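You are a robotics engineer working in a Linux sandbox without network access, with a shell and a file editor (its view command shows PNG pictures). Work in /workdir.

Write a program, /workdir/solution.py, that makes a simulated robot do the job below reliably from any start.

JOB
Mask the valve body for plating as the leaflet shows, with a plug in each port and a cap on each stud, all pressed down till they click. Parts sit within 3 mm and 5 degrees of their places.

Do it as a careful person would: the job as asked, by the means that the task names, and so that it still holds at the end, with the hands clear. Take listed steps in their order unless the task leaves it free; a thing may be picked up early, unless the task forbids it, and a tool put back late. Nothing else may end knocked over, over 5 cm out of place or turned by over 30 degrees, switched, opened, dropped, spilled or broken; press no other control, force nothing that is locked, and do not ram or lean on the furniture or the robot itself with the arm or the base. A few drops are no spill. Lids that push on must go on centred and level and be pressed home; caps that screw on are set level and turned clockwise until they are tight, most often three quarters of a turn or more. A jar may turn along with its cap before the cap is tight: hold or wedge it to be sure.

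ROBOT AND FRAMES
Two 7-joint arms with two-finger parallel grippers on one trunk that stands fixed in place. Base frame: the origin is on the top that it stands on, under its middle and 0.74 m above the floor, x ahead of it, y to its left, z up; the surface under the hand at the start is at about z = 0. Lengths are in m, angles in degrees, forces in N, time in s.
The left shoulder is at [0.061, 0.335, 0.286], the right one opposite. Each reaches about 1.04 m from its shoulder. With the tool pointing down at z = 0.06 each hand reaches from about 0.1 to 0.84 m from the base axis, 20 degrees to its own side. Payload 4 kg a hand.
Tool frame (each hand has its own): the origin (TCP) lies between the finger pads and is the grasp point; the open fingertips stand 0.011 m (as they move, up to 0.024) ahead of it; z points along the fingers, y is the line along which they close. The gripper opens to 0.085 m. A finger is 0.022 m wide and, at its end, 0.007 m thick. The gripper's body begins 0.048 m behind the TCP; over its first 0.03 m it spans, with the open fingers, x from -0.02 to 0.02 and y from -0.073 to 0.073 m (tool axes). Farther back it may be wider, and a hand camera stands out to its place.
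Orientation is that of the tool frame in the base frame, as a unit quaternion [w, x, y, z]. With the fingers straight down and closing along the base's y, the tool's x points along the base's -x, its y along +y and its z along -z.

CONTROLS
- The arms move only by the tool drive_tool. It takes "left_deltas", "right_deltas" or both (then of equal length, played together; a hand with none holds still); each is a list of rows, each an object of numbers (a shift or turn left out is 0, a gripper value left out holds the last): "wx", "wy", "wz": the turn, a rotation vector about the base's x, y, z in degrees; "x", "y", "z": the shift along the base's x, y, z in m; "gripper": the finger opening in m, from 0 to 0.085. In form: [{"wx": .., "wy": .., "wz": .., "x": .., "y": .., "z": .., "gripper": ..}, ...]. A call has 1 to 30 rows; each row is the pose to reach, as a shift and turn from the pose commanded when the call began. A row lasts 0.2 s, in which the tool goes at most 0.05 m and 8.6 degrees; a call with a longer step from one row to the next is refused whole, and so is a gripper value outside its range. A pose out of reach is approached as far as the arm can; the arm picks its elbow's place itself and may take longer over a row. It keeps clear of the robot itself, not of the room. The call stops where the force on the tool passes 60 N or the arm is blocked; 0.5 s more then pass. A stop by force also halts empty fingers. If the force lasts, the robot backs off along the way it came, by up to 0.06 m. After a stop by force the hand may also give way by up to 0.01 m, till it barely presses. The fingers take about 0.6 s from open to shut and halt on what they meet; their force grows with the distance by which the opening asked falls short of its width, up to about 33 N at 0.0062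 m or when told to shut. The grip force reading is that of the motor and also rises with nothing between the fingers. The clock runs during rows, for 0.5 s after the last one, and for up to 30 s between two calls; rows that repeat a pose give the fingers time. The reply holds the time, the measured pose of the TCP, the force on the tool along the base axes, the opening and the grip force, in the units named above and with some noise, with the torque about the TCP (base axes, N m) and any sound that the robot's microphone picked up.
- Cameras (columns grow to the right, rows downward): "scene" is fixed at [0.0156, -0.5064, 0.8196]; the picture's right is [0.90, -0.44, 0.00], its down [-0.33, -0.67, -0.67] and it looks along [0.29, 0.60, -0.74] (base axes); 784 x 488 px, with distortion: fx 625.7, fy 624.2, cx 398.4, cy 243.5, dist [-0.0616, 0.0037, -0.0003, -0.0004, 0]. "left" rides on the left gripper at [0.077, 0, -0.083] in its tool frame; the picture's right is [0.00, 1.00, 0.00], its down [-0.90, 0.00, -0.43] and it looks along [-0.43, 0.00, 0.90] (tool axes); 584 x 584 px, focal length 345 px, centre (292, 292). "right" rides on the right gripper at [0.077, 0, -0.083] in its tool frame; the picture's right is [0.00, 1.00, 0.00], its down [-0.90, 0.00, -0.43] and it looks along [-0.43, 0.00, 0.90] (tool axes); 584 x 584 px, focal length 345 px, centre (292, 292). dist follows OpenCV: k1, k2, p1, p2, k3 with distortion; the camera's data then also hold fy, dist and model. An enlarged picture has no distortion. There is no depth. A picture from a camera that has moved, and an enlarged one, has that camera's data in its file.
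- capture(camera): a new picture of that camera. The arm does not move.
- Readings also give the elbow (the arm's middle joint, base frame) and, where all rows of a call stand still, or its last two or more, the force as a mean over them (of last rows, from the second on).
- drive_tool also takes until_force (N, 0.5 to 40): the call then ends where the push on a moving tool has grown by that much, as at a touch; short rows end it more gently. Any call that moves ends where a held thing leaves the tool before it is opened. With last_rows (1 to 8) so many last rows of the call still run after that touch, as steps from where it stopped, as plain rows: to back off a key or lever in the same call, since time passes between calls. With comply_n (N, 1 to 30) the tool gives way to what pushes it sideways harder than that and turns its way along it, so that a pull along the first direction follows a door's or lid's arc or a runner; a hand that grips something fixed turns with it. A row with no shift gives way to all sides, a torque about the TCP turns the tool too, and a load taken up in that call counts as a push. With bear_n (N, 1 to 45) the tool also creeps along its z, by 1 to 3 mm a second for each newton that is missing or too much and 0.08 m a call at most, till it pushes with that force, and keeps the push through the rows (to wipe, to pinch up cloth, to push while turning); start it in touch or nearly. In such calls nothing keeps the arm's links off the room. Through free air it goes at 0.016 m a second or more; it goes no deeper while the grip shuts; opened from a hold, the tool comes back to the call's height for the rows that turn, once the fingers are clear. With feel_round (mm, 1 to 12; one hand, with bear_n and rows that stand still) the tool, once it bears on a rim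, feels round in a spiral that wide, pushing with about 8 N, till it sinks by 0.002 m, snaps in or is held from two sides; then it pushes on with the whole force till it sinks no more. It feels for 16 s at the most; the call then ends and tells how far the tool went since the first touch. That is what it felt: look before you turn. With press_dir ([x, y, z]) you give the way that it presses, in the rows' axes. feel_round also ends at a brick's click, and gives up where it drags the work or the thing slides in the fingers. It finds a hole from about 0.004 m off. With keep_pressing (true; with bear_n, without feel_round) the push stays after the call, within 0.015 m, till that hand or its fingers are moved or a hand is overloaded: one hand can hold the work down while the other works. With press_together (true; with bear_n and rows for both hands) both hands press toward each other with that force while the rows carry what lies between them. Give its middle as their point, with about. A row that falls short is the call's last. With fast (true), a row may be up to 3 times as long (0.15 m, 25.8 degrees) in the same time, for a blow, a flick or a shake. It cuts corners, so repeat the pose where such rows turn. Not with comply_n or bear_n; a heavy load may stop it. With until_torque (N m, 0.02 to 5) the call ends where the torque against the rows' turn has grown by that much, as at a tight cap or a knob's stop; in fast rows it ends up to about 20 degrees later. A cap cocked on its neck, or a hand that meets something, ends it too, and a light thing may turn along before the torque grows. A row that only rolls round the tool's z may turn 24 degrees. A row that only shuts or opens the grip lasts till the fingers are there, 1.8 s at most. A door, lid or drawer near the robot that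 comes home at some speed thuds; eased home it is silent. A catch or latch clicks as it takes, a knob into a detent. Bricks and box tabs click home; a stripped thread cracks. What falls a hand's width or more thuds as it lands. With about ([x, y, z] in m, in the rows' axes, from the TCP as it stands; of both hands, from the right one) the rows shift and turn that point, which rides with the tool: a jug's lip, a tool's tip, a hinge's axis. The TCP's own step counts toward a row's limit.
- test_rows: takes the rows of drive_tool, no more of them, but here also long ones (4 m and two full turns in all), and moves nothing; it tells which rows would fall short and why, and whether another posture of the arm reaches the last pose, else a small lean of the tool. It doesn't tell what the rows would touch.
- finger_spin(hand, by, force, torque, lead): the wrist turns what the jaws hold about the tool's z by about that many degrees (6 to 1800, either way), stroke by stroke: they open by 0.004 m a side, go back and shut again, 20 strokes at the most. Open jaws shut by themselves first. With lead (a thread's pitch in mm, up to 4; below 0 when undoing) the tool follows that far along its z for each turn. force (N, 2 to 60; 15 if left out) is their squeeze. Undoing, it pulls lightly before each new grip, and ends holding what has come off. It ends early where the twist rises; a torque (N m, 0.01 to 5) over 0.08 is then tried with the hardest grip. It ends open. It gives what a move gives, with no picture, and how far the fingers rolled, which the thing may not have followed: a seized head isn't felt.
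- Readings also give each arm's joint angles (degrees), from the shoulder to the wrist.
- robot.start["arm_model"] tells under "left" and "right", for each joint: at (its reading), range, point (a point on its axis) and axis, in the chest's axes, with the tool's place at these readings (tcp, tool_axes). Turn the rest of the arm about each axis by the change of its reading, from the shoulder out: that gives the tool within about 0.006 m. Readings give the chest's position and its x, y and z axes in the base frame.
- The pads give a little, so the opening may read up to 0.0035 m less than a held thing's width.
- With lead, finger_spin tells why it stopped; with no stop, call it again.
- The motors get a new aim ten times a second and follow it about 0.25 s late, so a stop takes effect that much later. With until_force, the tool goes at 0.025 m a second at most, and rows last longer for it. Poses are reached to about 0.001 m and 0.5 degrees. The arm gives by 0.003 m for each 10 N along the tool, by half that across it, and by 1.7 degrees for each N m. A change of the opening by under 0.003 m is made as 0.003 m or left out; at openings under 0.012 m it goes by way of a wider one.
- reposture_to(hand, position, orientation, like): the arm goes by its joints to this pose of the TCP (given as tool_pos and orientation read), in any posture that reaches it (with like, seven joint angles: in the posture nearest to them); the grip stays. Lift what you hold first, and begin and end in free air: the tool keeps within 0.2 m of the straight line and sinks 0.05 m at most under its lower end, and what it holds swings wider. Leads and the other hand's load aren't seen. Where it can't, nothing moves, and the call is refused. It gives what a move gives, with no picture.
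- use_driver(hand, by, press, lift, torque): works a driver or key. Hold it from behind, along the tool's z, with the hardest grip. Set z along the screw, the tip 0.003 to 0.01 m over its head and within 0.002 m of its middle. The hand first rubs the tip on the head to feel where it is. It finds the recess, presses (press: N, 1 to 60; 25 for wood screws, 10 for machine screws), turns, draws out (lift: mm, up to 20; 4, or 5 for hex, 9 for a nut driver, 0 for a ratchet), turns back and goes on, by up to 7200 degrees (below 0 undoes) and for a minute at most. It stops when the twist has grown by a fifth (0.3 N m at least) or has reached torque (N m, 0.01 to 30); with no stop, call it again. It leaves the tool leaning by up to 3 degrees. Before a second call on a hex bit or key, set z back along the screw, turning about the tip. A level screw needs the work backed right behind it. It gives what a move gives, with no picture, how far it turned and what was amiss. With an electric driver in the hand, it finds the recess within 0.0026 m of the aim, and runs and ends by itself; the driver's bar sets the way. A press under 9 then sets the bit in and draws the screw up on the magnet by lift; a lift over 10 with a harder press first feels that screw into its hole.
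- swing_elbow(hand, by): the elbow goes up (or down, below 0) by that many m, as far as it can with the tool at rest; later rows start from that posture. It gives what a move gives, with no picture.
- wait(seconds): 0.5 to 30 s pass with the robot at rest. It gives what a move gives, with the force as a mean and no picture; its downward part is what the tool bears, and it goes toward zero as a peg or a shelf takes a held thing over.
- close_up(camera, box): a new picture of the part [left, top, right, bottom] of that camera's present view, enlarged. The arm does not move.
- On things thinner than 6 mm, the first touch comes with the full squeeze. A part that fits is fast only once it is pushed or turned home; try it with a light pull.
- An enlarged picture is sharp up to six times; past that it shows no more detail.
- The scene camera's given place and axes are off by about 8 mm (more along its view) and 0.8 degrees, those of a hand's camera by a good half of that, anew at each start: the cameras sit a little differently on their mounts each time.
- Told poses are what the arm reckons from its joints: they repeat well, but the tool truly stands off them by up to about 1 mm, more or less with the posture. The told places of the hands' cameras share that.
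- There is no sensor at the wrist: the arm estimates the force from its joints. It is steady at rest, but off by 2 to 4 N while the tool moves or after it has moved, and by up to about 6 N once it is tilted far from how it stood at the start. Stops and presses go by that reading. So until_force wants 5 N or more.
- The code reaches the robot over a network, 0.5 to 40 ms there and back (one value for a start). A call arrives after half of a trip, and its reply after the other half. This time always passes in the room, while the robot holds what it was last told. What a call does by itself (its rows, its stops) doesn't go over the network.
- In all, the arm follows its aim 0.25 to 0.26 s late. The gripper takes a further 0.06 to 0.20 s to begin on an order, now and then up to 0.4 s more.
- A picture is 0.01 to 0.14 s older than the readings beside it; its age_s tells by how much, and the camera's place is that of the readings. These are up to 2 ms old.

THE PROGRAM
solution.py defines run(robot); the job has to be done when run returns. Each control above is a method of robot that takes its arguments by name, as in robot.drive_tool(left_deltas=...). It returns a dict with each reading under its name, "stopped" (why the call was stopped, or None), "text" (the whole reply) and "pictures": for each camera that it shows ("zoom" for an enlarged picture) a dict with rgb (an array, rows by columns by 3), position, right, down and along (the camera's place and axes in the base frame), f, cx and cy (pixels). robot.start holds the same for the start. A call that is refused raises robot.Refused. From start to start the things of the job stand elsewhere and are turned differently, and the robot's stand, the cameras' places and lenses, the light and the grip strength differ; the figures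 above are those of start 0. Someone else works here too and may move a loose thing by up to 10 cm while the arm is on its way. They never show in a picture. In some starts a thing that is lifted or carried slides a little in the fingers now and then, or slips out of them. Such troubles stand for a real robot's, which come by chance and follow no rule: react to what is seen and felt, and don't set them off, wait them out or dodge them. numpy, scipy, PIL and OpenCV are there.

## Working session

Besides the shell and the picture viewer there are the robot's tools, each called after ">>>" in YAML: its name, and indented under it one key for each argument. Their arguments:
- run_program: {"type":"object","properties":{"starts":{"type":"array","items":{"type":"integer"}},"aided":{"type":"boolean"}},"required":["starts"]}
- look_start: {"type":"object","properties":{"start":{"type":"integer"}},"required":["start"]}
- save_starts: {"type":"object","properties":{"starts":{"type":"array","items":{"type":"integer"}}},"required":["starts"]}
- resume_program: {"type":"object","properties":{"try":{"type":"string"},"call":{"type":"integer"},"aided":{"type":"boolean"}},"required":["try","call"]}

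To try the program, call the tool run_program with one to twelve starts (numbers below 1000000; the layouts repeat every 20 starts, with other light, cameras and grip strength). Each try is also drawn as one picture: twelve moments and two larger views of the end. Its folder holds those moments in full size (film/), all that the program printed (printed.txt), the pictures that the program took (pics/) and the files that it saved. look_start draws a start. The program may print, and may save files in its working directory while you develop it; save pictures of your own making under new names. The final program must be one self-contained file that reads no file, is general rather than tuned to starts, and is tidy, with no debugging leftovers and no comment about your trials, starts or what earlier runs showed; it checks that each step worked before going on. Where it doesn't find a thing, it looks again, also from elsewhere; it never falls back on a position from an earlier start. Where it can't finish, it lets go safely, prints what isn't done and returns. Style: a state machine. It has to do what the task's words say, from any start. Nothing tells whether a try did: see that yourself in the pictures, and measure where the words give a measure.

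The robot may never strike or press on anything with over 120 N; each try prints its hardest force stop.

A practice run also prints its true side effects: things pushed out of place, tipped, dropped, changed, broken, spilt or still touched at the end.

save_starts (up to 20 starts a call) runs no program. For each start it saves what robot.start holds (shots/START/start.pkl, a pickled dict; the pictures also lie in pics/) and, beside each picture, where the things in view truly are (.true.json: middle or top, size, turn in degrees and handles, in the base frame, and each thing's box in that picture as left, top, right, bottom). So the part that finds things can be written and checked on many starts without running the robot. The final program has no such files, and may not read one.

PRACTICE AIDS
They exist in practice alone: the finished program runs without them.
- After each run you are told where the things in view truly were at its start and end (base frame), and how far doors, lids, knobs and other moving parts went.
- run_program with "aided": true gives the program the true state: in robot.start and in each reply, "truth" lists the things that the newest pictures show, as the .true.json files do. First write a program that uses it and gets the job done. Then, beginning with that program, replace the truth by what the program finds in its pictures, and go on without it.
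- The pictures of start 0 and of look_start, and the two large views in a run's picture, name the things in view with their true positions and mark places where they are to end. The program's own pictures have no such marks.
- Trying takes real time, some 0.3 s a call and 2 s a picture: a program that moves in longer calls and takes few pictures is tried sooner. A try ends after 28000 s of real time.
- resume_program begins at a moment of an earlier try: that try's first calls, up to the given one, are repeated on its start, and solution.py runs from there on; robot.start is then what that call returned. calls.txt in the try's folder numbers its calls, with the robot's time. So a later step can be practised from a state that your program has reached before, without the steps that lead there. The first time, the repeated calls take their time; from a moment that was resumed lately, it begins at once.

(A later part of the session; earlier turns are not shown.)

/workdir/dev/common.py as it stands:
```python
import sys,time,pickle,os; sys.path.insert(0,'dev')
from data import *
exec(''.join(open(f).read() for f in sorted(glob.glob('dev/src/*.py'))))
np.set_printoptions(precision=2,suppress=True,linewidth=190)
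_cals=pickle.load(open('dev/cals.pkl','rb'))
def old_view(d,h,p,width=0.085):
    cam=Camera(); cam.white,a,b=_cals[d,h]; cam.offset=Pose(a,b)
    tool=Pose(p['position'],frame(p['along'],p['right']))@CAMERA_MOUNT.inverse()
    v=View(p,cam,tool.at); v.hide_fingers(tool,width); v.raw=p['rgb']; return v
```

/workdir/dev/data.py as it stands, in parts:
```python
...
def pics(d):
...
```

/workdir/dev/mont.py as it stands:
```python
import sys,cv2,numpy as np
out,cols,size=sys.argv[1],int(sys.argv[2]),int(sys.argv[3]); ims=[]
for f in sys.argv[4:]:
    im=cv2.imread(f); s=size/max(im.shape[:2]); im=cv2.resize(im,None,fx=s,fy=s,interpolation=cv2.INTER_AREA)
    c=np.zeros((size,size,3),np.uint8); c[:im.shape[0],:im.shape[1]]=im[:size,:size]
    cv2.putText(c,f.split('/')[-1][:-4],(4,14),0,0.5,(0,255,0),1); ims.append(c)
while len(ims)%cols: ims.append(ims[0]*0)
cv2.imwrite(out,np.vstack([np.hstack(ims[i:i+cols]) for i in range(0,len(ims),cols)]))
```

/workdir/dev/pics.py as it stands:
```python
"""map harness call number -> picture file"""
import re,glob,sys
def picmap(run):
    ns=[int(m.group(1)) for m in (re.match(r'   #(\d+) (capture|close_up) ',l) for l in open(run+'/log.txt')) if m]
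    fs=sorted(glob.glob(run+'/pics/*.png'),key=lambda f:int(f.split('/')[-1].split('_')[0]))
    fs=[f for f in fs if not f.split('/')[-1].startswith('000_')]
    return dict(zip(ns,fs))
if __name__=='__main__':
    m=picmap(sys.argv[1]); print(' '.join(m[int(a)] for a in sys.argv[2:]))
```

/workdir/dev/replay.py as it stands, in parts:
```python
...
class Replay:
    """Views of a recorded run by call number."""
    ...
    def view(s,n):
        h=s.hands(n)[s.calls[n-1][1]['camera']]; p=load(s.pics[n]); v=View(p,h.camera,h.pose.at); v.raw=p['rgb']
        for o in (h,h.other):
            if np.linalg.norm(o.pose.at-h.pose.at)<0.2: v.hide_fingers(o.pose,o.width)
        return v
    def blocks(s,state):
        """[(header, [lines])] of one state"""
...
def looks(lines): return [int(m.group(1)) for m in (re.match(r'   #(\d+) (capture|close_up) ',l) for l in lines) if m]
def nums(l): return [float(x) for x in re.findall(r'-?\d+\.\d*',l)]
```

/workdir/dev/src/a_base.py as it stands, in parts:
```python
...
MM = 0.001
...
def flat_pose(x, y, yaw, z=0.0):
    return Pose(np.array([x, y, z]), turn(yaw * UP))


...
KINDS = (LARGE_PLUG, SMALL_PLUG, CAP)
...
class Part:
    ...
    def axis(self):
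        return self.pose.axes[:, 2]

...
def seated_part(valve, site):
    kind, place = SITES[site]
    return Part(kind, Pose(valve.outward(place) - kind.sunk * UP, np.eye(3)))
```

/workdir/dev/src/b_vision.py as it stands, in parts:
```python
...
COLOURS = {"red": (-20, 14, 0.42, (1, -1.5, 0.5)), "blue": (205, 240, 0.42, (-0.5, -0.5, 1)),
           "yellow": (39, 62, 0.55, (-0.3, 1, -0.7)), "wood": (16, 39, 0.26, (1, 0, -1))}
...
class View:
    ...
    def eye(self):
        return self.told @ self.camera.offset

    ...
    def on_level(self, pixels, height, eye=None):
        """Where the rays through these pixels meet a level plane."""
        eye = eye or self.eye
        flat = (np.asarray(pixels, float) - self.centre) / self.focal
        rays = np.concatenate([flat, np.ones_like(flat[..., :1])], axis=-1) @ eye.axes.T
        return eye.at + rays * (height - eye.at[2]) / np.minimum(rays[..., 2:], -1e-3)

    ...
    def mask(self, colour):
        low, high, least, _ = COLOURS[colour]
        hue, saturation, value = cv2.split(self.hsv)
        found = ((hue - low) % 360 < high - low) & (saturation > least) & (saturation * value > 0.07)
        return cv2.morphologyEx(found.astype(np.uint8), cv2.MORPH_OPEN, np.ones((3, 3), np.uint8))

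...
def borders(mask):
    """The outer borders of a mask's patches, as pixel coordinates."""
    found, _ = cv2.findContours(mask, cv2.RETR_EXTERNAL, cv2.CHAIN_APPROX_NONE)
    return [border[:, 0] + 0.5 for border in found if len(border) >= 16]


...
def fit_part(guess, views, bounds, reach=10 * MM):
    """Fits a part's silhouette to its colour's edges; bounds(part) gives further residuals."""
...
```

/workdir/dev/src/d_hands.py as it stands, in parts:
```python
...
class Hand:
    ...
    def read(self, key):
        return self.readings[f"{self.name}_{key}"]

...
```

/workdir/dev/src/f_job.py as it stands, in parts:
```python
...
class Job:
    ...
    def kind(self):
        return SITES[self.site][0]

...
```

```bash
cd /workdir; cat > dev/ev.sh <<'EOF'
grep -n "INJECT\|SETBACK\|^== SURVEY\|^== TAMP\|^== PUT_DOWN\|REFUSED\|Traceback\|passed\|blocked" $1/log.txt | cut -c1-190
EOF
chmod +x dev/ev.sh; dev/ev.sh runs/014_start16; echo; dev/ev.sh runs/014_start9; echo;  dev/ev.sh runs/014_start17
```

```text
8:== SURVEY site 0 left call 6 real 18
143:** INJECT valve belief [273.72  10.34  41.58] yaw -88.0 -> [271.25 -36.56  41.58] yaw -118.5
172:!! SETBACK align the valve body can't be made out
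175:== PUT_DOWN site 0 left call 106 real 281
177:** INJECT drop at [275.5  12.2 287.6] yaw 57.6
180:!! SETBACK put_down injected: the held thing left the tool
186:== TAMP site 0 left call 110 real 288
202:!! SETBACK tamp the large plug doesn't click
206:== SURVEY site 0 right call 129 real 334
285:** INJECT drop at [297.   -0.1 214.6] yaw 103.0
288:!! SETBACK align injected: the held thing left the tool
295:== TAMP site 0 right call 191 real 475
311:!! SETBACK tamp the large plug doesn't click
315:== SURVEY site 0 left call 210 real 518
367:== PUT_DOWN site 0 right call 245 real 609
369:** INJECT drop at [238.4 -49.4 302.8] yaw 57.6
372:!! SETBACK put_down injected: the held thing left the tool
375:== SURVEY site 0 right call 248 real 613
441:== PUT_DOWN site 0 left call 296 real 814
443:** INJECT drop at [ 62.8 -89.6 220.2] yaw -86.8
446:!! SETBACK put_down injected: the held thing left the tool
450:== SURVEY site 0 left call 301 real 825

9:== SURVEY site 0 left call 7 real 23
272:== PUT_DOWN site 2 left call 164 real 419
317:** INJECT drop at [185.   16.2 204.9] yaw 23.1
320:!! SETBACK hand_over injected: the held thing left the tool
324:== SURVEY site 2 right call 198 real 489
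374:** INJECT drop at [312.8  67.9 205.7] yaw 31.8
377:!! SETBACK hand_over injected: the held thing left the tool
381:== SURVEY site 2 left call 234 real 584
514:!! SETBACK pick the small plug has slipped out
518:== SURVEY site 3 right call 324 real 925
573:== PUT_DOWN site 3 right call 361 real 1107
613:** INJECT drop at [ 306.2 -114.6  204.6] yaw -119.4
616:!! SETBACK hand_over injected: the held thing left the tool
620:== SURVEY site 3 right call 390 real 1220
697:** INJECT valve belief [238.66  69.67  42.22] yaw -2.5 -> [190.27 104.48  42.22] yaw 33.2
794:** INJECT drop at [257.1   7.6 211.7] yaw 10.4
797:!! SETBACK align injected: the held thing left the tool
801:== SURVEY site 4 left call 514 real 1626
822:** INJECT flip
868:** INJECT valve belief [238.93  69.61  42.  ] yaw -2.2 -> [260.93 162.83  42.  ] yaw 23.4
891:** INJECT valve belief [239.12  69.54  42.  ] yaw -2.2 -> [188.38  88.76  42.  ] yaw -9.3
912:!! SETBACK press the cap doesn't go in
915:== PUT_DOWN site 4 right call 586 real 2059
922:   #592 drive r t1219 [ 364.8 -211.6  120.6] F [3.5, -1.0, 0.1] w16.8 {'until_force': 8} stopped in row 2 (right hand): the force on the tool passed its limit at 86 ['stops so far: 1, th
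954:== PUT_DOWN site 4 right call 609 real 2148
1081:== PUT_DOWN site 5 left call 689 real 2455

8:== SURVEY site 0 left call 6 real 20
137:** INJECT drop at [211.4 -20.  204.7] yaw -14.6
140:!! SETBACK hand_over injected: the held thing left the tool
144:== SURVEY site 0 right call 71 real 188
217:** INJECT drop at [222.9   4.2 204.3] yaw -77.1
220:!! SETBACK hand_over injected: the held thing left the tool
224:== SURVEY site 0 right call 120 real 305
452:   #270 REFUSED reposture_to it found no way there; nothing moved
581:** INJECT flip
625:!! SETBACK hand_over the cap is held by its closed end
629:== PUT_DOWN site 4 right call 386 real 1099
672:== PUT_DOWN site 4 right call 413 real 1207
677:!! SETBACK put_down the right hand was stopped: stopped (right hand): the held thing left the tool; the commanded pose is now the measured one
681:== SURVEY site 4 right call 418 real 1229
735:== PUT_DOWN site 4 right call 452 real 1366
776:** INJECT drop at [291.9 -89.9 205.4] yaw -96.3
779:!! SETBACK hand_over injected: the held thing left the tool
783:== SURVEY site 4 right call 480 real 1461
923:== PUT_DOWN site 5 left call 570 real 1797
926:!! SETBACK put_down the left hand was stopped: stopped (left hand): the held thing left the tool; the commanded pose is now the measured one
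929:== SURVEY site 5 left call 572 real 1815
1040:== SURVEY site 6 left call 644 real 2161
1062:== SURVEY site 6 right call 659 real 2222
1085:== SURVEY site 6 left call 677 real 2271
1112:== SURVEY site 6 right call 696 real 2332
1136:== SURVEY site 6 left call 715 real 2396
```

```bash
cd /workdir; sed -n '845,935p' runs/014_start9/log.txt | cut -c1-230
```

```text
   #540 close_up right
   fit_part cap m0.69 mid [236.14  17.91  14.09] axis [0.   0.01 1.  ] low -0.0 d [-0.39  0.42  0.08] (0.0s)
   faces_right_way True (0.0s)
   #541 drive r t1103 [236.1  11.   68.2] F [1.2, -0.7, -0.9] w28.0 {'until_force': 10}   q 
   #542 drive r t1105 [236.5  11.   38.8] F [0.2, -0.6, 0.9] w28.0 {'until_force': 10}   q 
   #543 drive r t1106 [236.4  10.9  38.7] F [1.6, -0.9, 2.4] w16.4    q 
   #544 drive r t1108 [236.4  10.5  68.8] F [1.0, 0.0, -2.0] w16.8 {'until_force': 15}   q 
   #545 drive r t1110 [235.8  10.7 218.3] F [0.2, -0.5, -2.0] w16.8    q 
== ALIGN site 4 right call 545 real 1763
   #546 repos r t1116 [191.   53.8 220. ] F [2.6, -1.4, -0.3] w16.8    q [ 69  18  -1 101   0  60 -48]
   #547 drive r t1117 [190.9  52.7 117.1] F [1.0, 0.1, -0.9] w16.8    q 
   #548 close_up right
   fit_valve [238.93  69.61  42.  ] yaw -2.2 [1.  1.  0.9 1. ] (0.1s)
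   #549 close_up right
   fit_part cap m0.80 mid [183.5   49.49  93.4 ] axis [-0.01 -0.01  1.  ] low 79.3 d [-0.6  -0.47  0.81] (0.0s)
   measure_held HELD front [-7.58  0.26 37.77] axis [-0.02 -0.   -1.  ] m0.80 (0.0s)
   seat [191.78  54.01  79.61] yaw 22.8
== PRESS site 4 right call 549 real 1786
   #550 drive r t1118 [191.7  54.8 107.3] F [3.3, -0.2, 1.3] w16.8 {'until_force': 10}   q 
   #551 drive r t1121 [191.5  54.4 101.6] F [1.1, -0.6, 0.7] w16.8 {'until_force': 8} stopped in row 9 (right hand): the force on the tool changed by as much as   q 
   #552 drive r t1138 [191.4  55.3 101.5] F [-1.2, -1.4, 6.2] w16.8 {'bear_n': 32, 'feel_round': 4}  ['the right tool went since the first touch: [-0.0001, 0.0005, -0.0001]'] q 
   #554 drive r t1139 [194.   54.1 206.3] F [1.7, -2.0, 0.5] w16.8    q 
== ALIGN site 4 right call 554 real 1855
** INJECT valve belief [238.93  69.61  42.  ] yaw -2.2 -> [260.93 162.83  42.  ] yaw 23.4
   #555 repos r t1141 [225.4 128.4 218.9] F [1.3, -1.5, -1.5] w16.8    q [ 68  29  -1  84   0  67 -21]
   #556 drive r t1142 [225.5 128.3 116.1] F [1.0, -0.5, 1.6] w16.8    q 
   #557 close_up right
   fit_valve [260.93 162.83  42.  ] yaw 23.4 [0. 0. 0. 0.] (0.0s)
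   #559 drive r t1144 [226.6 128.6 210.4] F [1.9, -0.4, -1.0] w16.8    q 
   #560 repos r t1146 [238.4 109.3 303. ] F [1.3, -0.2, -1.6] w16.8    q [64 14 -4 91  1 61 -1]
   #561 capture right
   search_valve [239.  70.  42.] yaw -2.0 (0.5s)
   #562 repos r t1149 [192.1  54.4 219.3] F [3.1, -0.5, -1.2] w16.8    q [ 69  19  -1 100   0  61 -46]
   #563 drive r t1151 [191.9  53.6 115.8] F [1.5, -0.4, -0.4] w16.8    q 
   #564 close_up right
   fit_valve [239.12  69.54  42.  ] yaw -2.2 [1.   1.   0.88 1.  ] (0.1s)
   #565 close_up right
   fit_part cap m0.82 mid [184.1   50.17  92.04] axis [-0.01 -0.    1.  ] low 78.0 d [-0.14 -0.08 -0.17] (0.0s)
   measure_held HELD front [-7.62  0.28 37.93] axis [-0.03 -0.   -1.  ] m0.82 (0.0s)
   seat [192.29  54.09  79.71] yaw 22.8
== PRESS site 4 right call 565 real 1891
   #566 drive r t1152 [192.1  54.1 107.5] F [0.6, -1.8, -0.9] w16.8 {'until_force': 10}   q 
   #567 drive r t1154 [192.1  54.5 101.6] F [1.9, -0.6, 3.5] w16.8 {'until_force': 8} stopped in row 8 (right hand): the force on the tool changed by as much as   q 
   #568 drive r t1171 [192.1  55.4 101.5] F [1.2, -0.8, 6.1] w16.8 {'bear_n': 32, 'feel_round': 4}  ['the right tool went since the first touch: [-0.0001, 0.0005, 0.0]'] q 
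   #570 drive r t1173 [194.1  53.8 206.2] F [0.9, -1.3, -1.7] w16.8    q 
== ALIGN site 4 right call 570 real 1955
** INJECT valve belief [239.12  69.54  42.  ] yaw -2.2 -> [188.38  88.76  42.  ] yaw -9.3
   #571 repos r t1174 [139.2  79.3 219.7] F [2.3, -0.1, 0.0] w16.8    q [ 76  20  -2  98   0  61 -62]
   #572 drive r t1175 [141.2  78.9 115.7] F [1.1, -0.7, -1.1] w16.8    q 
   #573 close_up right
   fit_valve [188.38  88.76  42.  ] yaw -9.3 [0. 0. 0. 0.] (0.0s)
   #575 drive r t1177 [142.5  78.9 210.3] F [-0.6, -1.2, -1.3] w16.8    q 
   #576 repos r t1181 [171.3  32.9 303. ] F [1.7, -0.7, -0.4] w16.8    q [ 68   2  -4 106   0  59   0]
   #577 capture right
   search_valve [240.  70.  42.] yaw -2.0 (0.5s)
   #578 repos r t1184 [193.2  54.2 219.4] F [1.6, -0.9, 0.2] w16.8    q [ 70  19   0 100  -1  61 -45]
   #579 drive r t1186 [193.   53.8 115.4] F [0.2, 0.5, -0.7] w16.8    q 
   #580 close_up right
   fit_valve [239.23  69.43  42.  ] yaw -2.2 [1.   1.   0.88 1.  ] (0.1s)
   #581 close_up right
   fit_part cap m0.81 mid [184.82  50.13  91.52] axis [-0.  0.  1.] low 77.5 d [-0.21 -0.11 -0.2 ] (0.0s)
   measure_held HELD front [-7.77  0.3  38.13] axis [-0.03 -0.   -1.  ] m0.81 (0.0s)
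   seat [192.74  54.16  79.85] yaw 22.8
== PRESS site 4 right call 581 real 1993
   #582 drive r t1187 [193.1  54.6 108. ] F [0.4, -1.7, -1.1] w16.8 {'until_force': 10}   q 
   #583 drive r t1189 [192.7  54.6 101.3] F [1.4, -0.5, -1.3] w16.8 {'until_force': 8} stopped in row 9 (right hand): the force on the tool changed by as much as   q 
   #584 drive r t1206 [192.8  55.4 101.1] F [-1.0, -1.4, 9.5] w16.8 {'bear_n': 32, 'feel_round': 4}  ['the right tool went since the first touch: [-0.0001, 0.0007, -0.0001]'] q 
!! SETBACK press the cap doesn't go in
== RECOVER site 4 right call 584 real 2054
   #586 drive r t1208 [196.   55.7 206.3] F [-0.3, -0.6, 0.5] w16.8    q 
== PUT_DOWN site 4 right call 586 real 2059
   #587 repos r t1211 [238.8 -49.2 302.4] F [0.8, -0.3, -0.8] w16.8    q [ 57  -4   0 112   0  59   0]
   #588 capture right
   search_valve [239.  71.  42.] yaw -2.0 (0.5s)
   #589 repos r t1214 [ 299.5 -129.8  255.5] F [-0.1, -0.5, -1.5] w16.8    q [ 15   2   2 120 -30  60   0]
   #590 repos r t1217 [ 360.3 -210.5  208.4] F [1.8, -0.1, -0.1] w16.8    q [-10  27   0 110 -35  76 -33]
   #591 drive r t1218 [ 363.7 -210.6  125.3] F [-4.7, 6.3, 49.4] w16.8    q 
   #592 drive r t1219 [ 364.8 -211.6  120.6] F [3.5, -1.0, 0.1] w16.8 {'until_force': 8} stopped in row 2 (right hand): the force on the tool passed its limit at 86 ['stops so far: 1, the hardest at 86 N'] q 
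   #593 drive r t1220 [ 364.7 -211.2  121.1] F [1.0, -0.8, 2.5] w30.8   ['stops so far: 1, the hardest at 86 N'] q 
   #595 drive r t1222 [ 380.2 -246.7  210.1] F [1.8, -1.4, -0.5] w30.8   ['stops so far: 1, the hardest at 86 N'] q 
== CHOOSE site 4 right call 595 real 2094
== INSPECT site 4 right call 595 real 2094
   #596 repos r t1224 [ 228.6 -198.   302.9] F [2.0, 0.1, -1.1] w30.8   ['stops so far: 1, the hardest at 86 N'] q [ 36 -21   0 124   0  65   0]
   #597 capture right
   search_valve [238.  71.  42.] yaw -2.0 (0.5s)
   #598 close_up right
   #599 repos r t1227 [228.4 -97.7 302.6] F [0.4, -1.3, -1.9] w30.8   ['stops so far: 1, the hardest at 86 N'] q [ 56  -9  -1 117   4  61 -22]
   #600 close_up right
   fit_part cap m0.89 mid [ 276.21 -165.18    5.24] axis [-0.8   0.61 -0.04] low -3.7 d [ 0.19 -1.02 -3.26] (0.0s)
   fit_part cap m0.89 mid [ 276.33 -165.28    5.18] axis [ 0.8  -0.6   0.09] low -4.5 d [ 0.31 -1.11 -3.32] (0.0s)
   fit_part cap m0.88 mid [ 276.33 -165.29    5.19] axis [ 0.8  -0.6   0.09] low -4.5 d [ 0.31 -1.13 -8.81] (0.0s)
```

```bash
cd /workdir; sed -n '140,206p' runs/014_start16/log.txt | cut -c1-200
```

```text
   #80 repos r t177 [ 245.4 -394.9  282.5] F [-1.5, 2.7, -2.0] w37.2    q [-47   5   2 115 -18  87 -29]
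   #81 repos r t179 [ 179.8 -630.3  340.4] F [-2.5, 1.6, -0.8] w37.2    q [-56   1  12  98   0  79   0]
== ALIGN site 0 left call 81 real 200
** INJECT valve belief [273.72  10.34  41.58] yaw -88.0 -> [271.25 -36.56  41.58] yaw -118.5
   #82 repos l t188 [280.  -62.2 216.7] F [-2.4, 0.6, -0.6] w9.9    q [  62   23    2   93   -1   62 -158]
   #83 drive l t190 [280.9 -61.3 126.6] F [-2.3, -1.6, -0.2] w9.9    q 
   #84 close_up left
   fit_valve [271.25 -36.56  41.58] yaw -118.5 [0. 0. 0. 0.] (0.0s)
   #86 drive l t191 [280.3 -61.2 211.1] F [-1.7, -1.7, -0.3] w9.9    q 
   #87 repos l t196 [261.5 -23.8 256.7] F [-1.1, -0.7, -0.6] w9.9    q [ 57  12  -3 102   1  58 -81]
   #88 repos l t201 [242.5  13.7 302.8] F [-1.8, -0.3, -0.4] w9.9    q [ 52   0  -7 108   0  59   0]
   #89 capture left
   search_valve [273.  10.  42.] yaw -88.0 (0.6s)
   #90 repos l t206 [268.2   2.8 260.4] F [-2.0, -0.8, -0.4] w9.9    q [ 55   9  -2 105   0  58  79]
   #91 repos l t211 [294.2  -7.  217.5] F [-1.7, 0.3, 0.6] w9.9    q [ 52  18  -4 101   1  59 157]
   #92 drive l t212 [293.2  -7.3 127.4] F [-1.4, 0.2, 1.1] w9.9    q 
   #93 close_up left
   fit_valve [273.42  10.65  42.  ] yaw -88.0 [1.   0.97 1.   1.  ] (0.0s)
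   #94 close_up left
   fit_part large plug m1.00 mid [293.37  -6.75  98.77] axis [-0.   -0.01  1.  ] low 78.2 d [-0.54  0.27  0.33] (0.0s)
   measure_held HELD front [ 0.51  0.29 49.13] axis [-0.01  0.   -1.  ] m1.00 (0.0s)
   #96 drive l t213 [292.9  -8.1 210.5] F [-1.6, -0.9, 0.1] w9.9    q 
   #97 repos l t220 [293.1  -7.8 212.2] F [-0.7, 0.6, 0.0] w9.9    q [ 56  19   1 101   0  59  50]
   #98 repos l t226 [294.2  -7.3 214.9] F [-1.2, -0.7, 0.2] w9.9    q [ 56  19   1 101   0  59 -59]
   #99 repos l t232 [294.9  -7.  216.8] F [-1.5, -0.3, -0.5] w9.9    q [  55   18    0  101    0   59 -169]
   #100 drive l t233 [294.4  -6.1 127.3] F [-1.6, -0.6, 0.8] w9.9    q 
   #101 close_up left
   fit_valve [273.77  10.4   42.  ] yaw -88.0 [1.   0.97 0.97 1.  ] (0.0s)
   #102 close_up left
   fit_part large plug m1.00 mid [294.57  -5.67  98.79] axis [ 0. -0.  1.] low 78.3 d [-0.08  0.13  0.12] (0.0s)
   measure_held HELD front [ 0.64  0.27 49.01] axis [-0.01  0.   -1.  ] m1.00 (0.0s)
   #104 drive l t235 [294.2  -6.7 210.3] F [-0.7, -0.8, -2.1] w9.9    q 
!! SETBACK align the valve body can't be made out
== RECOVER site 0 left call 104 real 279
   #106 drive l t236 [293.9  -6.1 280.3] F [-1.4, 0.5, -0.6] w9.9    q 
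== PUT_DOWN site 0 left call 106 real 281
   #107 repos l t239 [275.5  12.2 287.6] F [-1.0, -1.3, -0.2] w9.9    q [  57    8    2  100    0   66 -112]
** INJECT drop at [275.5  12.2 287.6] yaw 57.6
   #108 drive l t240 [275.7  12.2 287.7] F [-1.0, -1.1, 0.2] w17.7   ['heard: thud'] q 
   #109 drive l t242 [275.7  12.2 287.6] F [-1.0, -1.5, 0.1] w0.0    q 
!! SETBACK put_down injected: the held thing left the tool
== RECOVER site 0 left call 109 real 288
== CHECK site 0 left call 109 real 288
   #110 close_up left
   fit_valve [273.66  10.09  42.  ] yaw -88.1 [0.17 0.94 0.89 1.  ] (0.0s)
   covered (0, 0.82) (0.0s)
== TAMP site 0 left call 110 real 288
   #111 repos l t245 [295.1  -7.6 213.3] F [-1.2, -1.0, 0.5] w0.0    q [  55   19    0  101    0   59 -169]
   #112 drive l t247 [295.4  -6.4 123.1] F [-2.8, 0.6, 0.8] w0.0    q 
   #113 drive l t251 [295.2  -7.   88.7] F [-0.9, -1.2, 1.5] w0.0 {'until_force': 8}   q 
   #114 drive l t253 [296.5  -7.8  83. ] F [-4.8, 8.4, 39.1] w0.0 {'bear_n': 40}   q 
   #116 drive l t254 [295.3  -7.3 192.9] F [-1.5, 0.8, 0.1] w0.0    q 
   #117 repos l t257 [257.3 205.6 241.9] F [-1.7, -0.7, -0.2] w0.0    q [  33   -5    1  124    0   60 -131]
   #118 repos l t261 [218.6 417.5 290.8] F [-1.6, -1.7, -0.3] w0.0    q [-28 -16   0 123   0  73 -54]
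   #119 repos l t265 [179.8 629.5 339.9] F [-1.1, -2.7, 0.1] w0.0    q [-56   1  12  98   0  79   0]
   #120 repos r t267 [ 218.  -421.9  297.4] F [-3.5, -0.3, 0.2] w37.2    q [-29 -16   1 121   0  74  28]
   #121 repos r t270 [ 257.  -214.6  255.3] F [-2.9, -0.5, 1.7] w37.2    q [ 28  -7  -1 123   0  64  33]
   #122 repos r t273 [295.4  -7.2 213.3] F [-2.0, -0.2, 0.5] w37.2    q [ 52  18  -1 103   0  58  75]
   #123 drive r t274 [295.   -7.2 123.1] F [-3.8, 0.1, 1.2] w0.0    q 
   #124 drive r t278 [295.   -7.1  89. ] F [-3.0, 0.3, 0.6] w0.0 {'until_force': 8}   q 
   #125 drive r t280 [295.8  -6.4  83.1] F [-7.8, -5.8, 41.5] w0.0 {'bear_n': 40}   q 
   #127 drive r t282 [294.4  -7.7 192.5] F [-1.9, 0.5, -2.7] w0.0    q 
!! SETBACK tamp the large plug doesn't click
== RECOVER site 0 right call 127 real 332
   #129 drive r t283 [294.7  -8.  262.5] F [-2.8, 1.2, 0.0] w0.0    q 
== CHOOSE site 0 right call 129 real 334
== SURVEY site 0 right call 129 real 334
```

```bash
cd /workdir; sed -n '645,680p;895,928p;1040,1084p' runs/014_start17/log.txt | grep -v "repos\|search_valve\|close_up\|capture" | cut -c1-260; python3 dev/mont.py /tmp/m.png 3 520 $(python3 dev/pics.py runs/014_start9 588 597) runs/014_start9/pics/000_scene.png
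```

```text
   fit_part cap m1.00 mid [ 242.88 -129.07    7.06] axis [-0.94 -0.35  0.05] low -2.1 d [ 0.02 -0.71 -1.44] (0.0s)
   fit_part cap m0.92 mid [ 243.18 -128.96    7.03] axis [ 0.94  0.35 -0.02] low -1.7 d [ 0.33 -0.6  -1.47] (0.0s)
   fit_part cap m1.00 mid [ 242.87 -129.06    7.07] axis [-0.94 -0.35  0.05] low -2.2 d [ 0.02 -0.71 -6.93] (0.1s)
   fit_part cap m0.95 mid [ 243.01 -128.99    7.17] axis [ 0.94  0.35 -0.06] low -2.0 d [ 0.15 -0.64 -6.83] (0.1s)
   faces_right_way True (0.0s)
   fit_part cap m1.00 mid [ 242.89 -129.03    7.02] axis [-0.93 -0.35  0.05] low -2.2 d [ 0.01  0.03 -0.05] (0.0s)
   fit_part cap m1.00 mid [ 242.87 -129.12    7.01] axis [-0.94 -0.34  0.06] low -2.3 d [-0.01 -0.05 -0.05] (0.0s)
   find_part cap m1.00 mid [ 242.88 -129.07    9.21] axis [-0.94 -0.35  0.05] low 0.0 (0.5s)
== PLAN site 4 right call 403 real 1177
   best_grasp right cost 15.4 w31 open43 lean 0 mid [-4.   -0.   16.95] axis [-0.26 -0.96 -0.05] (0.3s)
== PICK site 4 right call 403 real 1177
   #406 drive r t779 [ 242.2 -125.8  103.8] F [-0.9, 0.3, 1.1] w42.9    q 
   fit_part cap m1.00 mid [ 243.68 -128.7     9.09] axis [-0.94 -0.34  0.05] low -0.1 d [ 0.8   0.37 -0.12] (0.0s)
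   faces_right_way True (0.1s)
   #408 drive r t782 [ 243.9 -124.1   56.1] F [-1.1, 0.7, 0.6] w42.9 {'until_force': 10}   q 
   #409 drive r t783 [ 243.  -125.1   56.3] F [-0.5, 0.9, -0.1] w42.9    q 
   #410 drive r t785 [ 243.1 -124.2   25.7] F [-1.4, 0.3, 0.7] w42.9 {'until_force': 10}   q 
   #411 drive r t786 [ 242.8 -124.3   25.5] F [-1.1, -0.5, 0.7] w24.8    q 
   #412 drive r t788 [ 244.2 -124.8   56. ] F [-0.9, 0.8, -1.2] w24.8 {'until_force': 15}   q 
   #413 drive r t790 [ 242.8 -124.8  205.9] F [0.4, 1.5, -0.9] w24.8    q 
== PUT_DOWN site 4 right call 413 real 1207
!! SETBACK put_down the right hand was stopped: stopped (right hand): the held thing left the tool; the commanded pose is now the measured one
== RECOVER site 4 right call 416 real 1227
   #418 drive r t798 [330.3 -15.7 276.5] F [1.2, 1.8, -1.2] w0.0    q 
== CHOOSE site 4 right call 418 real 1229
   fit_part cap m0.92 mid [320.36 113.42   7.08] axis [ 0.92 -0.39  0.  ] low -1.5 d [ 0.49  0.34 -1.42] (0.0s)
   fit_part cap m0.94 mid [320.17 113.48   7.25] axis [-0.92  0.39  0.  ] low -1.3 d [ 0.3   0.4  -1.25] (0.0s)
   fit_part cap m0.94 mid [320.16 113.48   7.25] axis [-0.92  0.39  0.01] low -1.3 d [ 0.29  0.41 -6.75] (0.1s)
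   fit_part cap m0.88 mid [320.04 113.53   7.26] axis [ 0.92 -0.38 -0.08] low -2.2 d [ 0.18  0.46 -6.74] (0.1s)
   faces_right_way True (0.0s)
   fit_part cap m0.98 mid [320.13 113.47   7.25] axis [-0.92  0.39  0.01] low -1.3 d [-0.03 -0.   -0.  ] (0.0s)
   fit_part cap m0.91 mid [320.21 113.48   7.23] axis [-0.92  0.39  0.01] low -1.4 d [ 0.04  0.01 -0.03] (0.0s)
   find_part cap m0.94 mid [320.17 113.48   8.56] axis [-0.92  0.39  0.  ] low 0.0 (0.5s)
== PLAN site 5 left call 560 real 1765
   best_grasp left cost 16.7 w31 open43 lean 0 mid [ 7.   0.  17.6] axis [ 0.26 -0.97 -0.  ] (0.3s)
== PICK site 5 left call 560 real 1765
   #564 drive l t1103 [319.1 106.9 104.1] F [0.8, -0.2, 1.1] w42.9    q 
   fit_part cap m0.74 mid [321.23 112.27   8.54] axis [-0.92  0.39  0.  ] low 0.0 d [ 1.07 -1.21 -0.02] (0.0s)
   faces_right_way True (0.1s)
   #566 drive l t1106 [320.5 104.9  56.1] F [-0.5, 0.2, 0.8] w42.9 {'until_force': 10}   q 
   #567 drive l t1108 [320.4 105.5  26.4] F [-0.1, 0.5, 1.1] w42.9 {'until_force': 10}   q 
   #568 drive l t1110 [320.5 105.5  26.5] F [-0.1, 0.6, 1.1] w23.2    q 
   #569 drive l t1112 [320.4 104.9  56.1] F [-0.2, 0.6, -0.9] w23.2 {'until_force': 15}   q 
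   #570 drive l t1113 [319.6 106.  206.1] F [-0.4, 0.0, -0.3] w22.7    q 
== PUT_DOWN site 5 left call 570 real 1797
!! SETBACK put_down the left hand was stopped: stopped (left hand): the held thing left the tool; the commanded pose is now the measured one
== RECOVER site 5 left call 572 real 1815
== CHOOSE site 5 left call 572 real 1815
== SURVEY site 6 left call 644 real 2161
   find_leaflet [0.42 0.07 0.  ] half [0.1  0.22 0.15] (0.6s)
   spots [('large plug', [0.32, -0.41])]
== CHOOSE site 6 right call 659 real 2222
== SURVEY site 6 right call 659 real 2222
   find_leaflet [0.42 0.07 0.  ] half [0.1  0.22 0.15] (0.7s)
   spots [('large plug', [0.32, -0.41])]
== CHOOSE site 6 left call 677 real 2271
```

View /tmp/m.png

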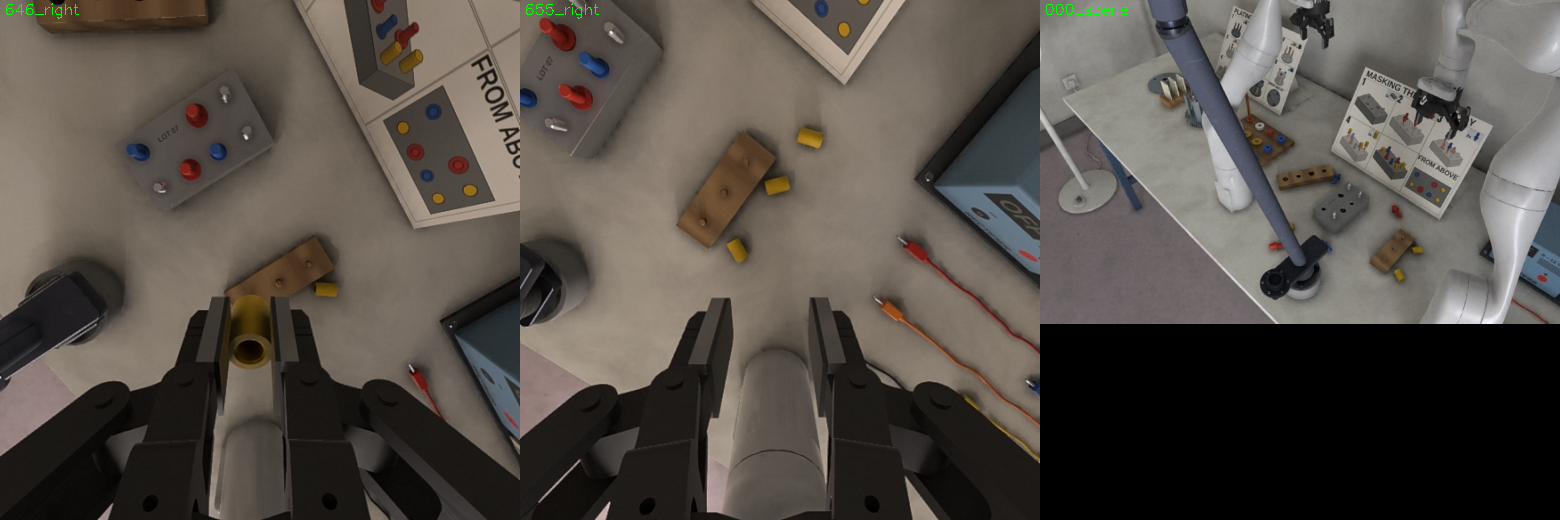

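```bash
cd /workdir
cat > /tmp/s.py <<'EOF'
exec(open('dev/replay.py').read())
fs=[]
for run in ['runs/014_start9','runs/014_start17','runs/013_start14','runs/011_start22','runs/011_start25','runs/013_start10']:
    R=Replay(run); ns=looks(R.blocks('SURVEY')[0][1])
    ns=[n for n in ns if R.calls[n-1][1]['camera']=='right']
    fs+= [R.pics[n] for n in ns]
print(' '.join(fs))
EOF
python3 dev/mont.py /tmp/m.png 4 400 $(python3 /tmp/s.py)
```

```text
(no output)
```

View /tmp/m.png

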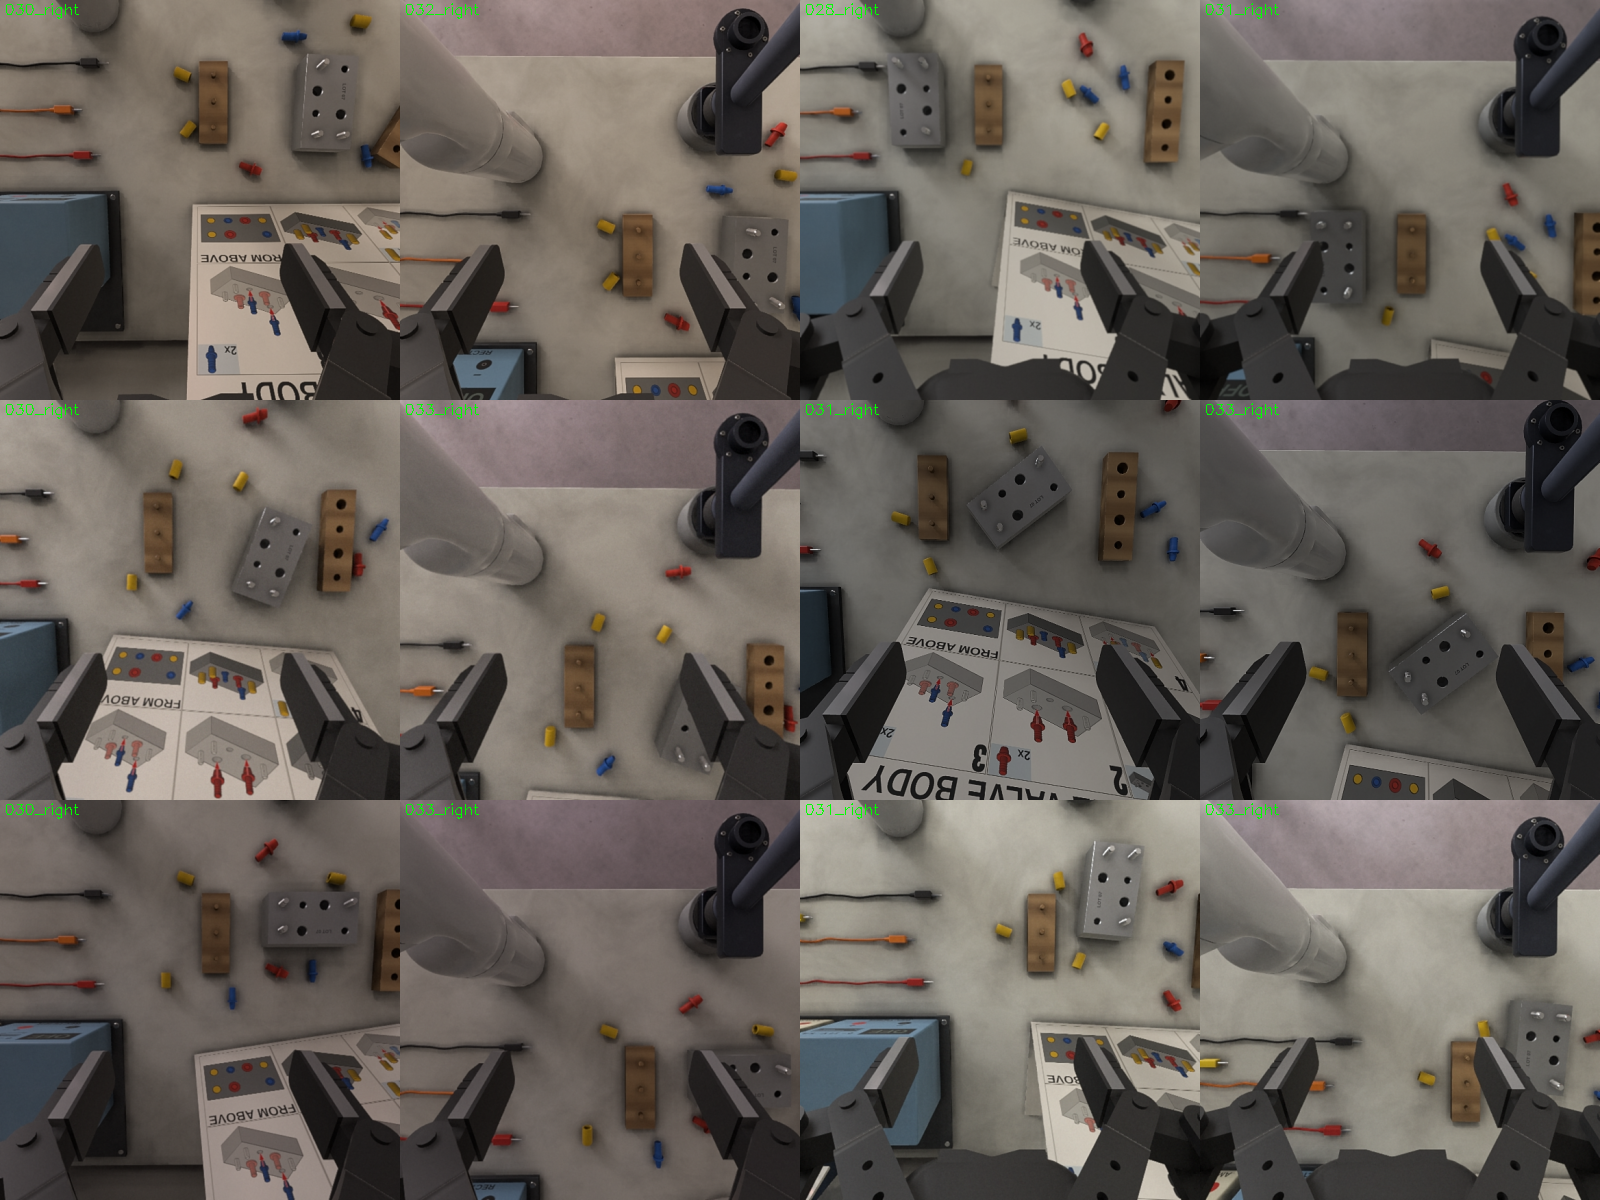

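```bash
cd /workdir; cat > /tmp/s.py <<'EOF'
exec(open('dev/replay.py').read())
COLOURS['steel']=(185,222,0.2,None)
runs=sorted(glob.glob('runs/011_*'))+sorted(glob.glob('runs/013_*'))+sorted(glob.glob('runs/014_*'))
for run in runs:
    R=Replay(run,fresh=True); ns=looks(R.blocks('SURVEY')[0][1]); out=[]
    for n in ns:
        v=R.view(n); m=v.mask('steel')*(v.hidden==0)
        for b in borders(m):
            p=v.on_level(b,0.0)
            if cv2.contourArea(np.float32(p[:,:2]))>0.04**2:
                c=np.zeros_like(m); cv2.fillPoly(c,[np.int32(b)],1); h=v.hsv[(c&m)>0]
                out.append('%s x%.3f y%.3f..%.3f A%.0f hsv%s'%(R.calls[n-1][1]['camera'][0],p[:,0].min(),p[:,1].min(),p[:,1].max(),cv2.contourArea(np.float32(p[:,:2]))*1e4,np.round(np.median(h,0),2)))
    print(run[5:],' | '.join(out))
R=Replay('runs/013_start10'); v=[R.view(n) for n in looks(R.blocks('SURVEY')[0][1]) if R.calls[n-1][1]['camera']=='right'][0]
cv2.imwrite('/tmp/m.png',cv2.resize(v.raw[280:520,0:260,::-1],None,fx=4,fy=4,interpolation=cv2.INTER_CUBIC))
pickle.dump((v.eye.at,v.eye.axes),open('/tmp/eye.pkl','wb'))
EOF
python3 /tmp/s.py
```

```text
011_start22 r x0.379 y-0.542..-0.479 A97 hsv[208.96   0.4    0.61]
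011_start23 r x0.444 y-0.545..-0.415 A146 hsv[208.58   0.37   0.8 ]
011_start24 r x0.449 y-0.544..-0.423 A135 hsv[209.68   0.37   0.76]
011_start25 r x0.446 y-0.544..-0.323 A187 hsv[211.23   0.36   0.91] | r x0.457 y-0.419..-0.322 A26 hsv[211.33   0.39   1.05]
011_start26 r x0.398 y-0.544..-0.263 A378 hsv[209.01   0.34   0.78] | r x0.401 y-0.382..-0.263 A74 hsv[209.23   0.37   1.03]
011_start27 r x0.435 y-0.545..-0.469 A93 hsv[207.5    0.38   0.84]
011_start28 r x0.440 y-0.541..-0.319 A196 hsv[211.34   0.36   0.94] | r x0.448 y-0.418..-0.318 A35 hsv[212.     0.39   1.23]
011_start29 r x0.390 y-0.543..-0.321 A298 hsv[210.28   0.35   0.82] | r x0.399 y-0.419..-0.319 A73 hsv[211.06   0.38   0.94]
011_start33 r x0.389 y-0.541..-0.371 A262 hsv[209.24   0.37   0.88]
011_start37 r x0.392 y-0.543..-0.372 A256 hsv[209.97   0.36   0.76] | r x0.403 y-0.418..-0.373 A30 hsv[210.01   0.36   0.51]
011_start38 r x0.430 y-0.544..-0.315 A216 hsv[209.82   0.36   0.91] | r x0.431 y-0.394..-0.318 A18 hsv[211.19   0.38   0.94]
011_start39 r x0.447 y-0.544..-0.479 A72 hsv[210.04   0.37   0.69]
013_start0 r x0.445 y-0.540..-0.431 A123 hsv[208.46   0.37   0.81]
013_start1 r x0.437 y-0.539..-0.362 A177 hsv[209.79   0.35   0.78]
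013_start10 r x0.438 y-0.541..-0.266 A317 hsv[209.78   0.35   0.8 ]
013_start11 r x0.444 y-0.541..-0.426 A131 hsv[209.06   0.36   0.76]
013_start12 r x0.389 y-0.546..-0.420 A206 hsv[208.31   0.35   0.68]
013_start14 r x0.443 y-0.542..-0.429 A135 hsv[208.76   0.35   0.65]
013_start15 r x0.442 y-0.540..-0.416 A145 hsv[208.15   0.36   0.72]
013_start16 r x0.442 y-0.543..-0.324 A187 hsv[212.02   0.37   0.85] | r x0.454 y-0.428..-0.321 A34 hsv[211.83   0.39   0.91]
014_start10 r x0.438 y-0.543..-0.266 A320 hsv[210.68   0.35   0.81]
014_start13 r x0.392 y-0.541..-0.377 A244 hsv[209.93   0.36   0.85] | r x0.405 y-0.423..-0.376 A29 hsv[209.86   0.35   0.81]
014_start16 r x0.443 y-0.541..-0.324 A187 hsv[211.07   0.36   0.84] | r x0.453 y-0.427..-0.321 A32 hsv[210.98   0.39   0.9 ]
014_start17 r x0.387 y-0.544..-0.367 A265 hsv[209.85   0.35   0.82]
014_start3 r x0.437 y-0.544..-0.414 A154 hsv[210.59   0.36   0.65]
014_start4 r x0.436 y-0.541..-0.419 A145 hsv[209.77   0.36   0.62]
014_start5 r x0.440 y-0.545..-0.310 A196 hsv[211.12   0.36   0.94] | r x0.445 y-0.376..-0.308 A25 hsv[211.18   0.4    1.06]
014_start9 r x0.389 y-0.544..-0.328 A286 hsv[210.73   0.36   0.86] | r x0.400 y-0.425..-0.326 A69 hsv[211.05   0.39   1.2 ]
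```

View /tmp/m.png

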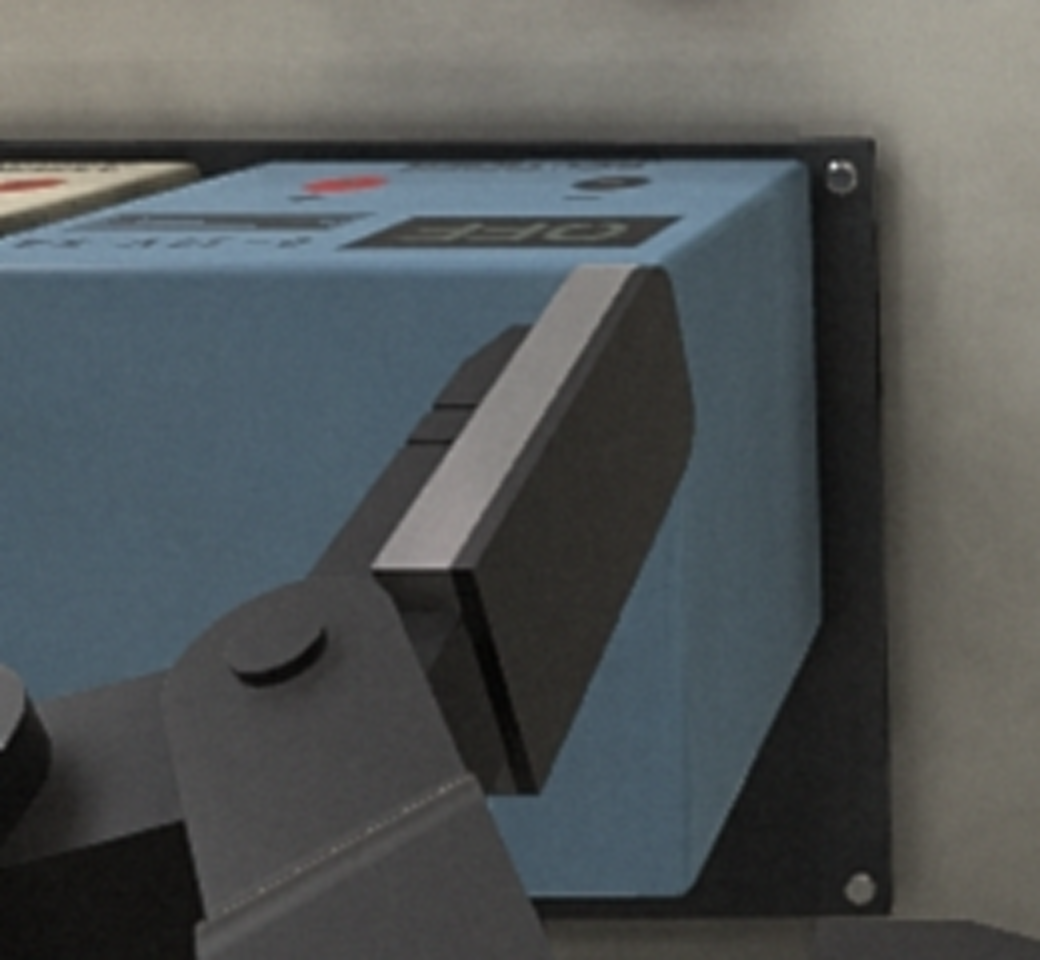

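```bash
cd /workdir; cat > /tmp/s.py <<'EOF'
exec(open('dev/replay.py').read())
R=Replay('runs/013_start10'); v=[R.view(n) for n in looks(R.blocks('SURVEY')[0][1]) if R.calls[n-1][1]['camera']=='right'][0]
px=lambda x,y: np.array([x/4,y/4+280])
foot=v.on_level(px(808,160),0.005); print(foot, v.on_level(px(820,625),0.005), v.on_level(px(875,140),0.005))
for h in (0.12,0.14,0.15,0.16,0.17,0.18): print(h,v.on_level(px(660,268),h),v.on_level(px(690,895),h))
def stands_in_site(view, valve, site):
    expected = seated_part(valve, site)
    def bounds(part): return np.r_[part.axis[:2] / 0.02, (part.middle - expected.middle) / np.array([0.3, 0.3, 3]) / MM]
    return fit_part(expected, [view], bounds)
runs=sorted(glob.glob('runs/011_*'))+sorted(glob.glob('runs/013_*'))+sorted(glob.glob('runs/014_*'))
good={k.name:[] for k in KINDS}
for run in runs:
    R=Replay(run); log=R.log
    for i,l in enumerate(log):
        if not l.startswith('== CHECK'): continue
        j=i+1
        while not log[j].startswith(('==','VALVE')): j+=1
        site=int(l.split()[3]); lines=log[i+1:j]; fv=[x for x in lines if 'fit_valve' in x]
        if not fv: continue
        n=nums(fv[-1]); valve=flat_pose(n[0]*MM,n[1]*MM,n[3],n[2]*MM); k=[x for x in looks(lines)][-1]
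        p=stands_in_site(R.view(k),valve,site); e=seated_part(valve,site)
        nxt=log[j].split()[1]; cov=[x for x in lines if 'covered (%d'%site in x][0].split(', ')[1].split(')')[0]
        if nxt=='CHOOSE': good[p.kind.name].append([p.match,*((p.middle-e.middle)*1e3),p.slope])
        if nxt=='TAMP' or (nxt!='CHOOSE' and p.match>0.3): print(run[5:],k,site,nxt,'cov',cov,'m%.2f'%p.match,(p.middle-e.middle)*1e3,'%.0f'%p.slope)
for k,g in good.items(): print(k,len(g)); print(np.percentile(g,[0,5,50,100],axis=0))
EOF
python3 /tmp/s.py
```

```text
[ 0.44 -0.27  0.01] [ 0.6  -0.27  0.01] [ 0.43 -0.24  0.01]
0.12 [ 0.45 -0.28  0.12] [ 0.61 -0.28  0.12]
0.14 [ 0.44 -0.27  0.14] [ 0.6  -0.27  0.14]
0.15 [ 0.44 -0.26  0.15] [ 0.59 -0.26  0.15]
0.16 [ 0.44 -0.26  0.16] [ 0.58 -0.26  0.16]
0.17 [ 0.43 -0.26  0.17] [ 0.58 -0.26  0.17]
0.18 [ 0.43 -0.25  0.18] [ 0.57 -0.25  0.18]
013_start11 307 1 TAMP cov 0.95 m1.00 [0.35 0.21 1.9 ] 90
014_start10 202 1 TAMP cov 0.95 m1.00 [-0.2  -1.16 12.5 ] 88
014_start16 110 0 TAMP cov 0.82 m0.25 [-0.24 -0.08  3.65] 89
014_start16 191 0 TAMP cov 0.8 m0.41 [ 0.01 -0.1   7.99] 90
014_start3 598 4 RECOVER cov 0.74 m0.76 [-0.21 -0.18 -0.57] 89
large plug 54
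[[ 1.   -0.34 -0.31 -0.45 89.29]
 [ 1.   -0.26 -0.28 -0.25 89.36]
 [ 1.   -0.03 -0.03  0.52 89.66]
 [ 1.    0.21  0.28  2.92 89.95]]
small plug 54
[[ 1.   -0.24 -0.2  -0.04 88.57]
 [ 1.   -0.22 -0.18  0.02 88.91]
 [ 1.   -0.06 -0.01  0.64 89.36]
 [ 1.    0.21  0.27  2.59 89.8 ]]
cap 75
[[ 0.86 -0.29 -0.17 -1.3  88.61]
 [ 0.89 -0.26 -0.16 -0.72 89.22]
 [ 1.   -0.05 -0.01 -0.17 89.53]
 [ 1.    0.22  0.29  2.45 89.89]]
```

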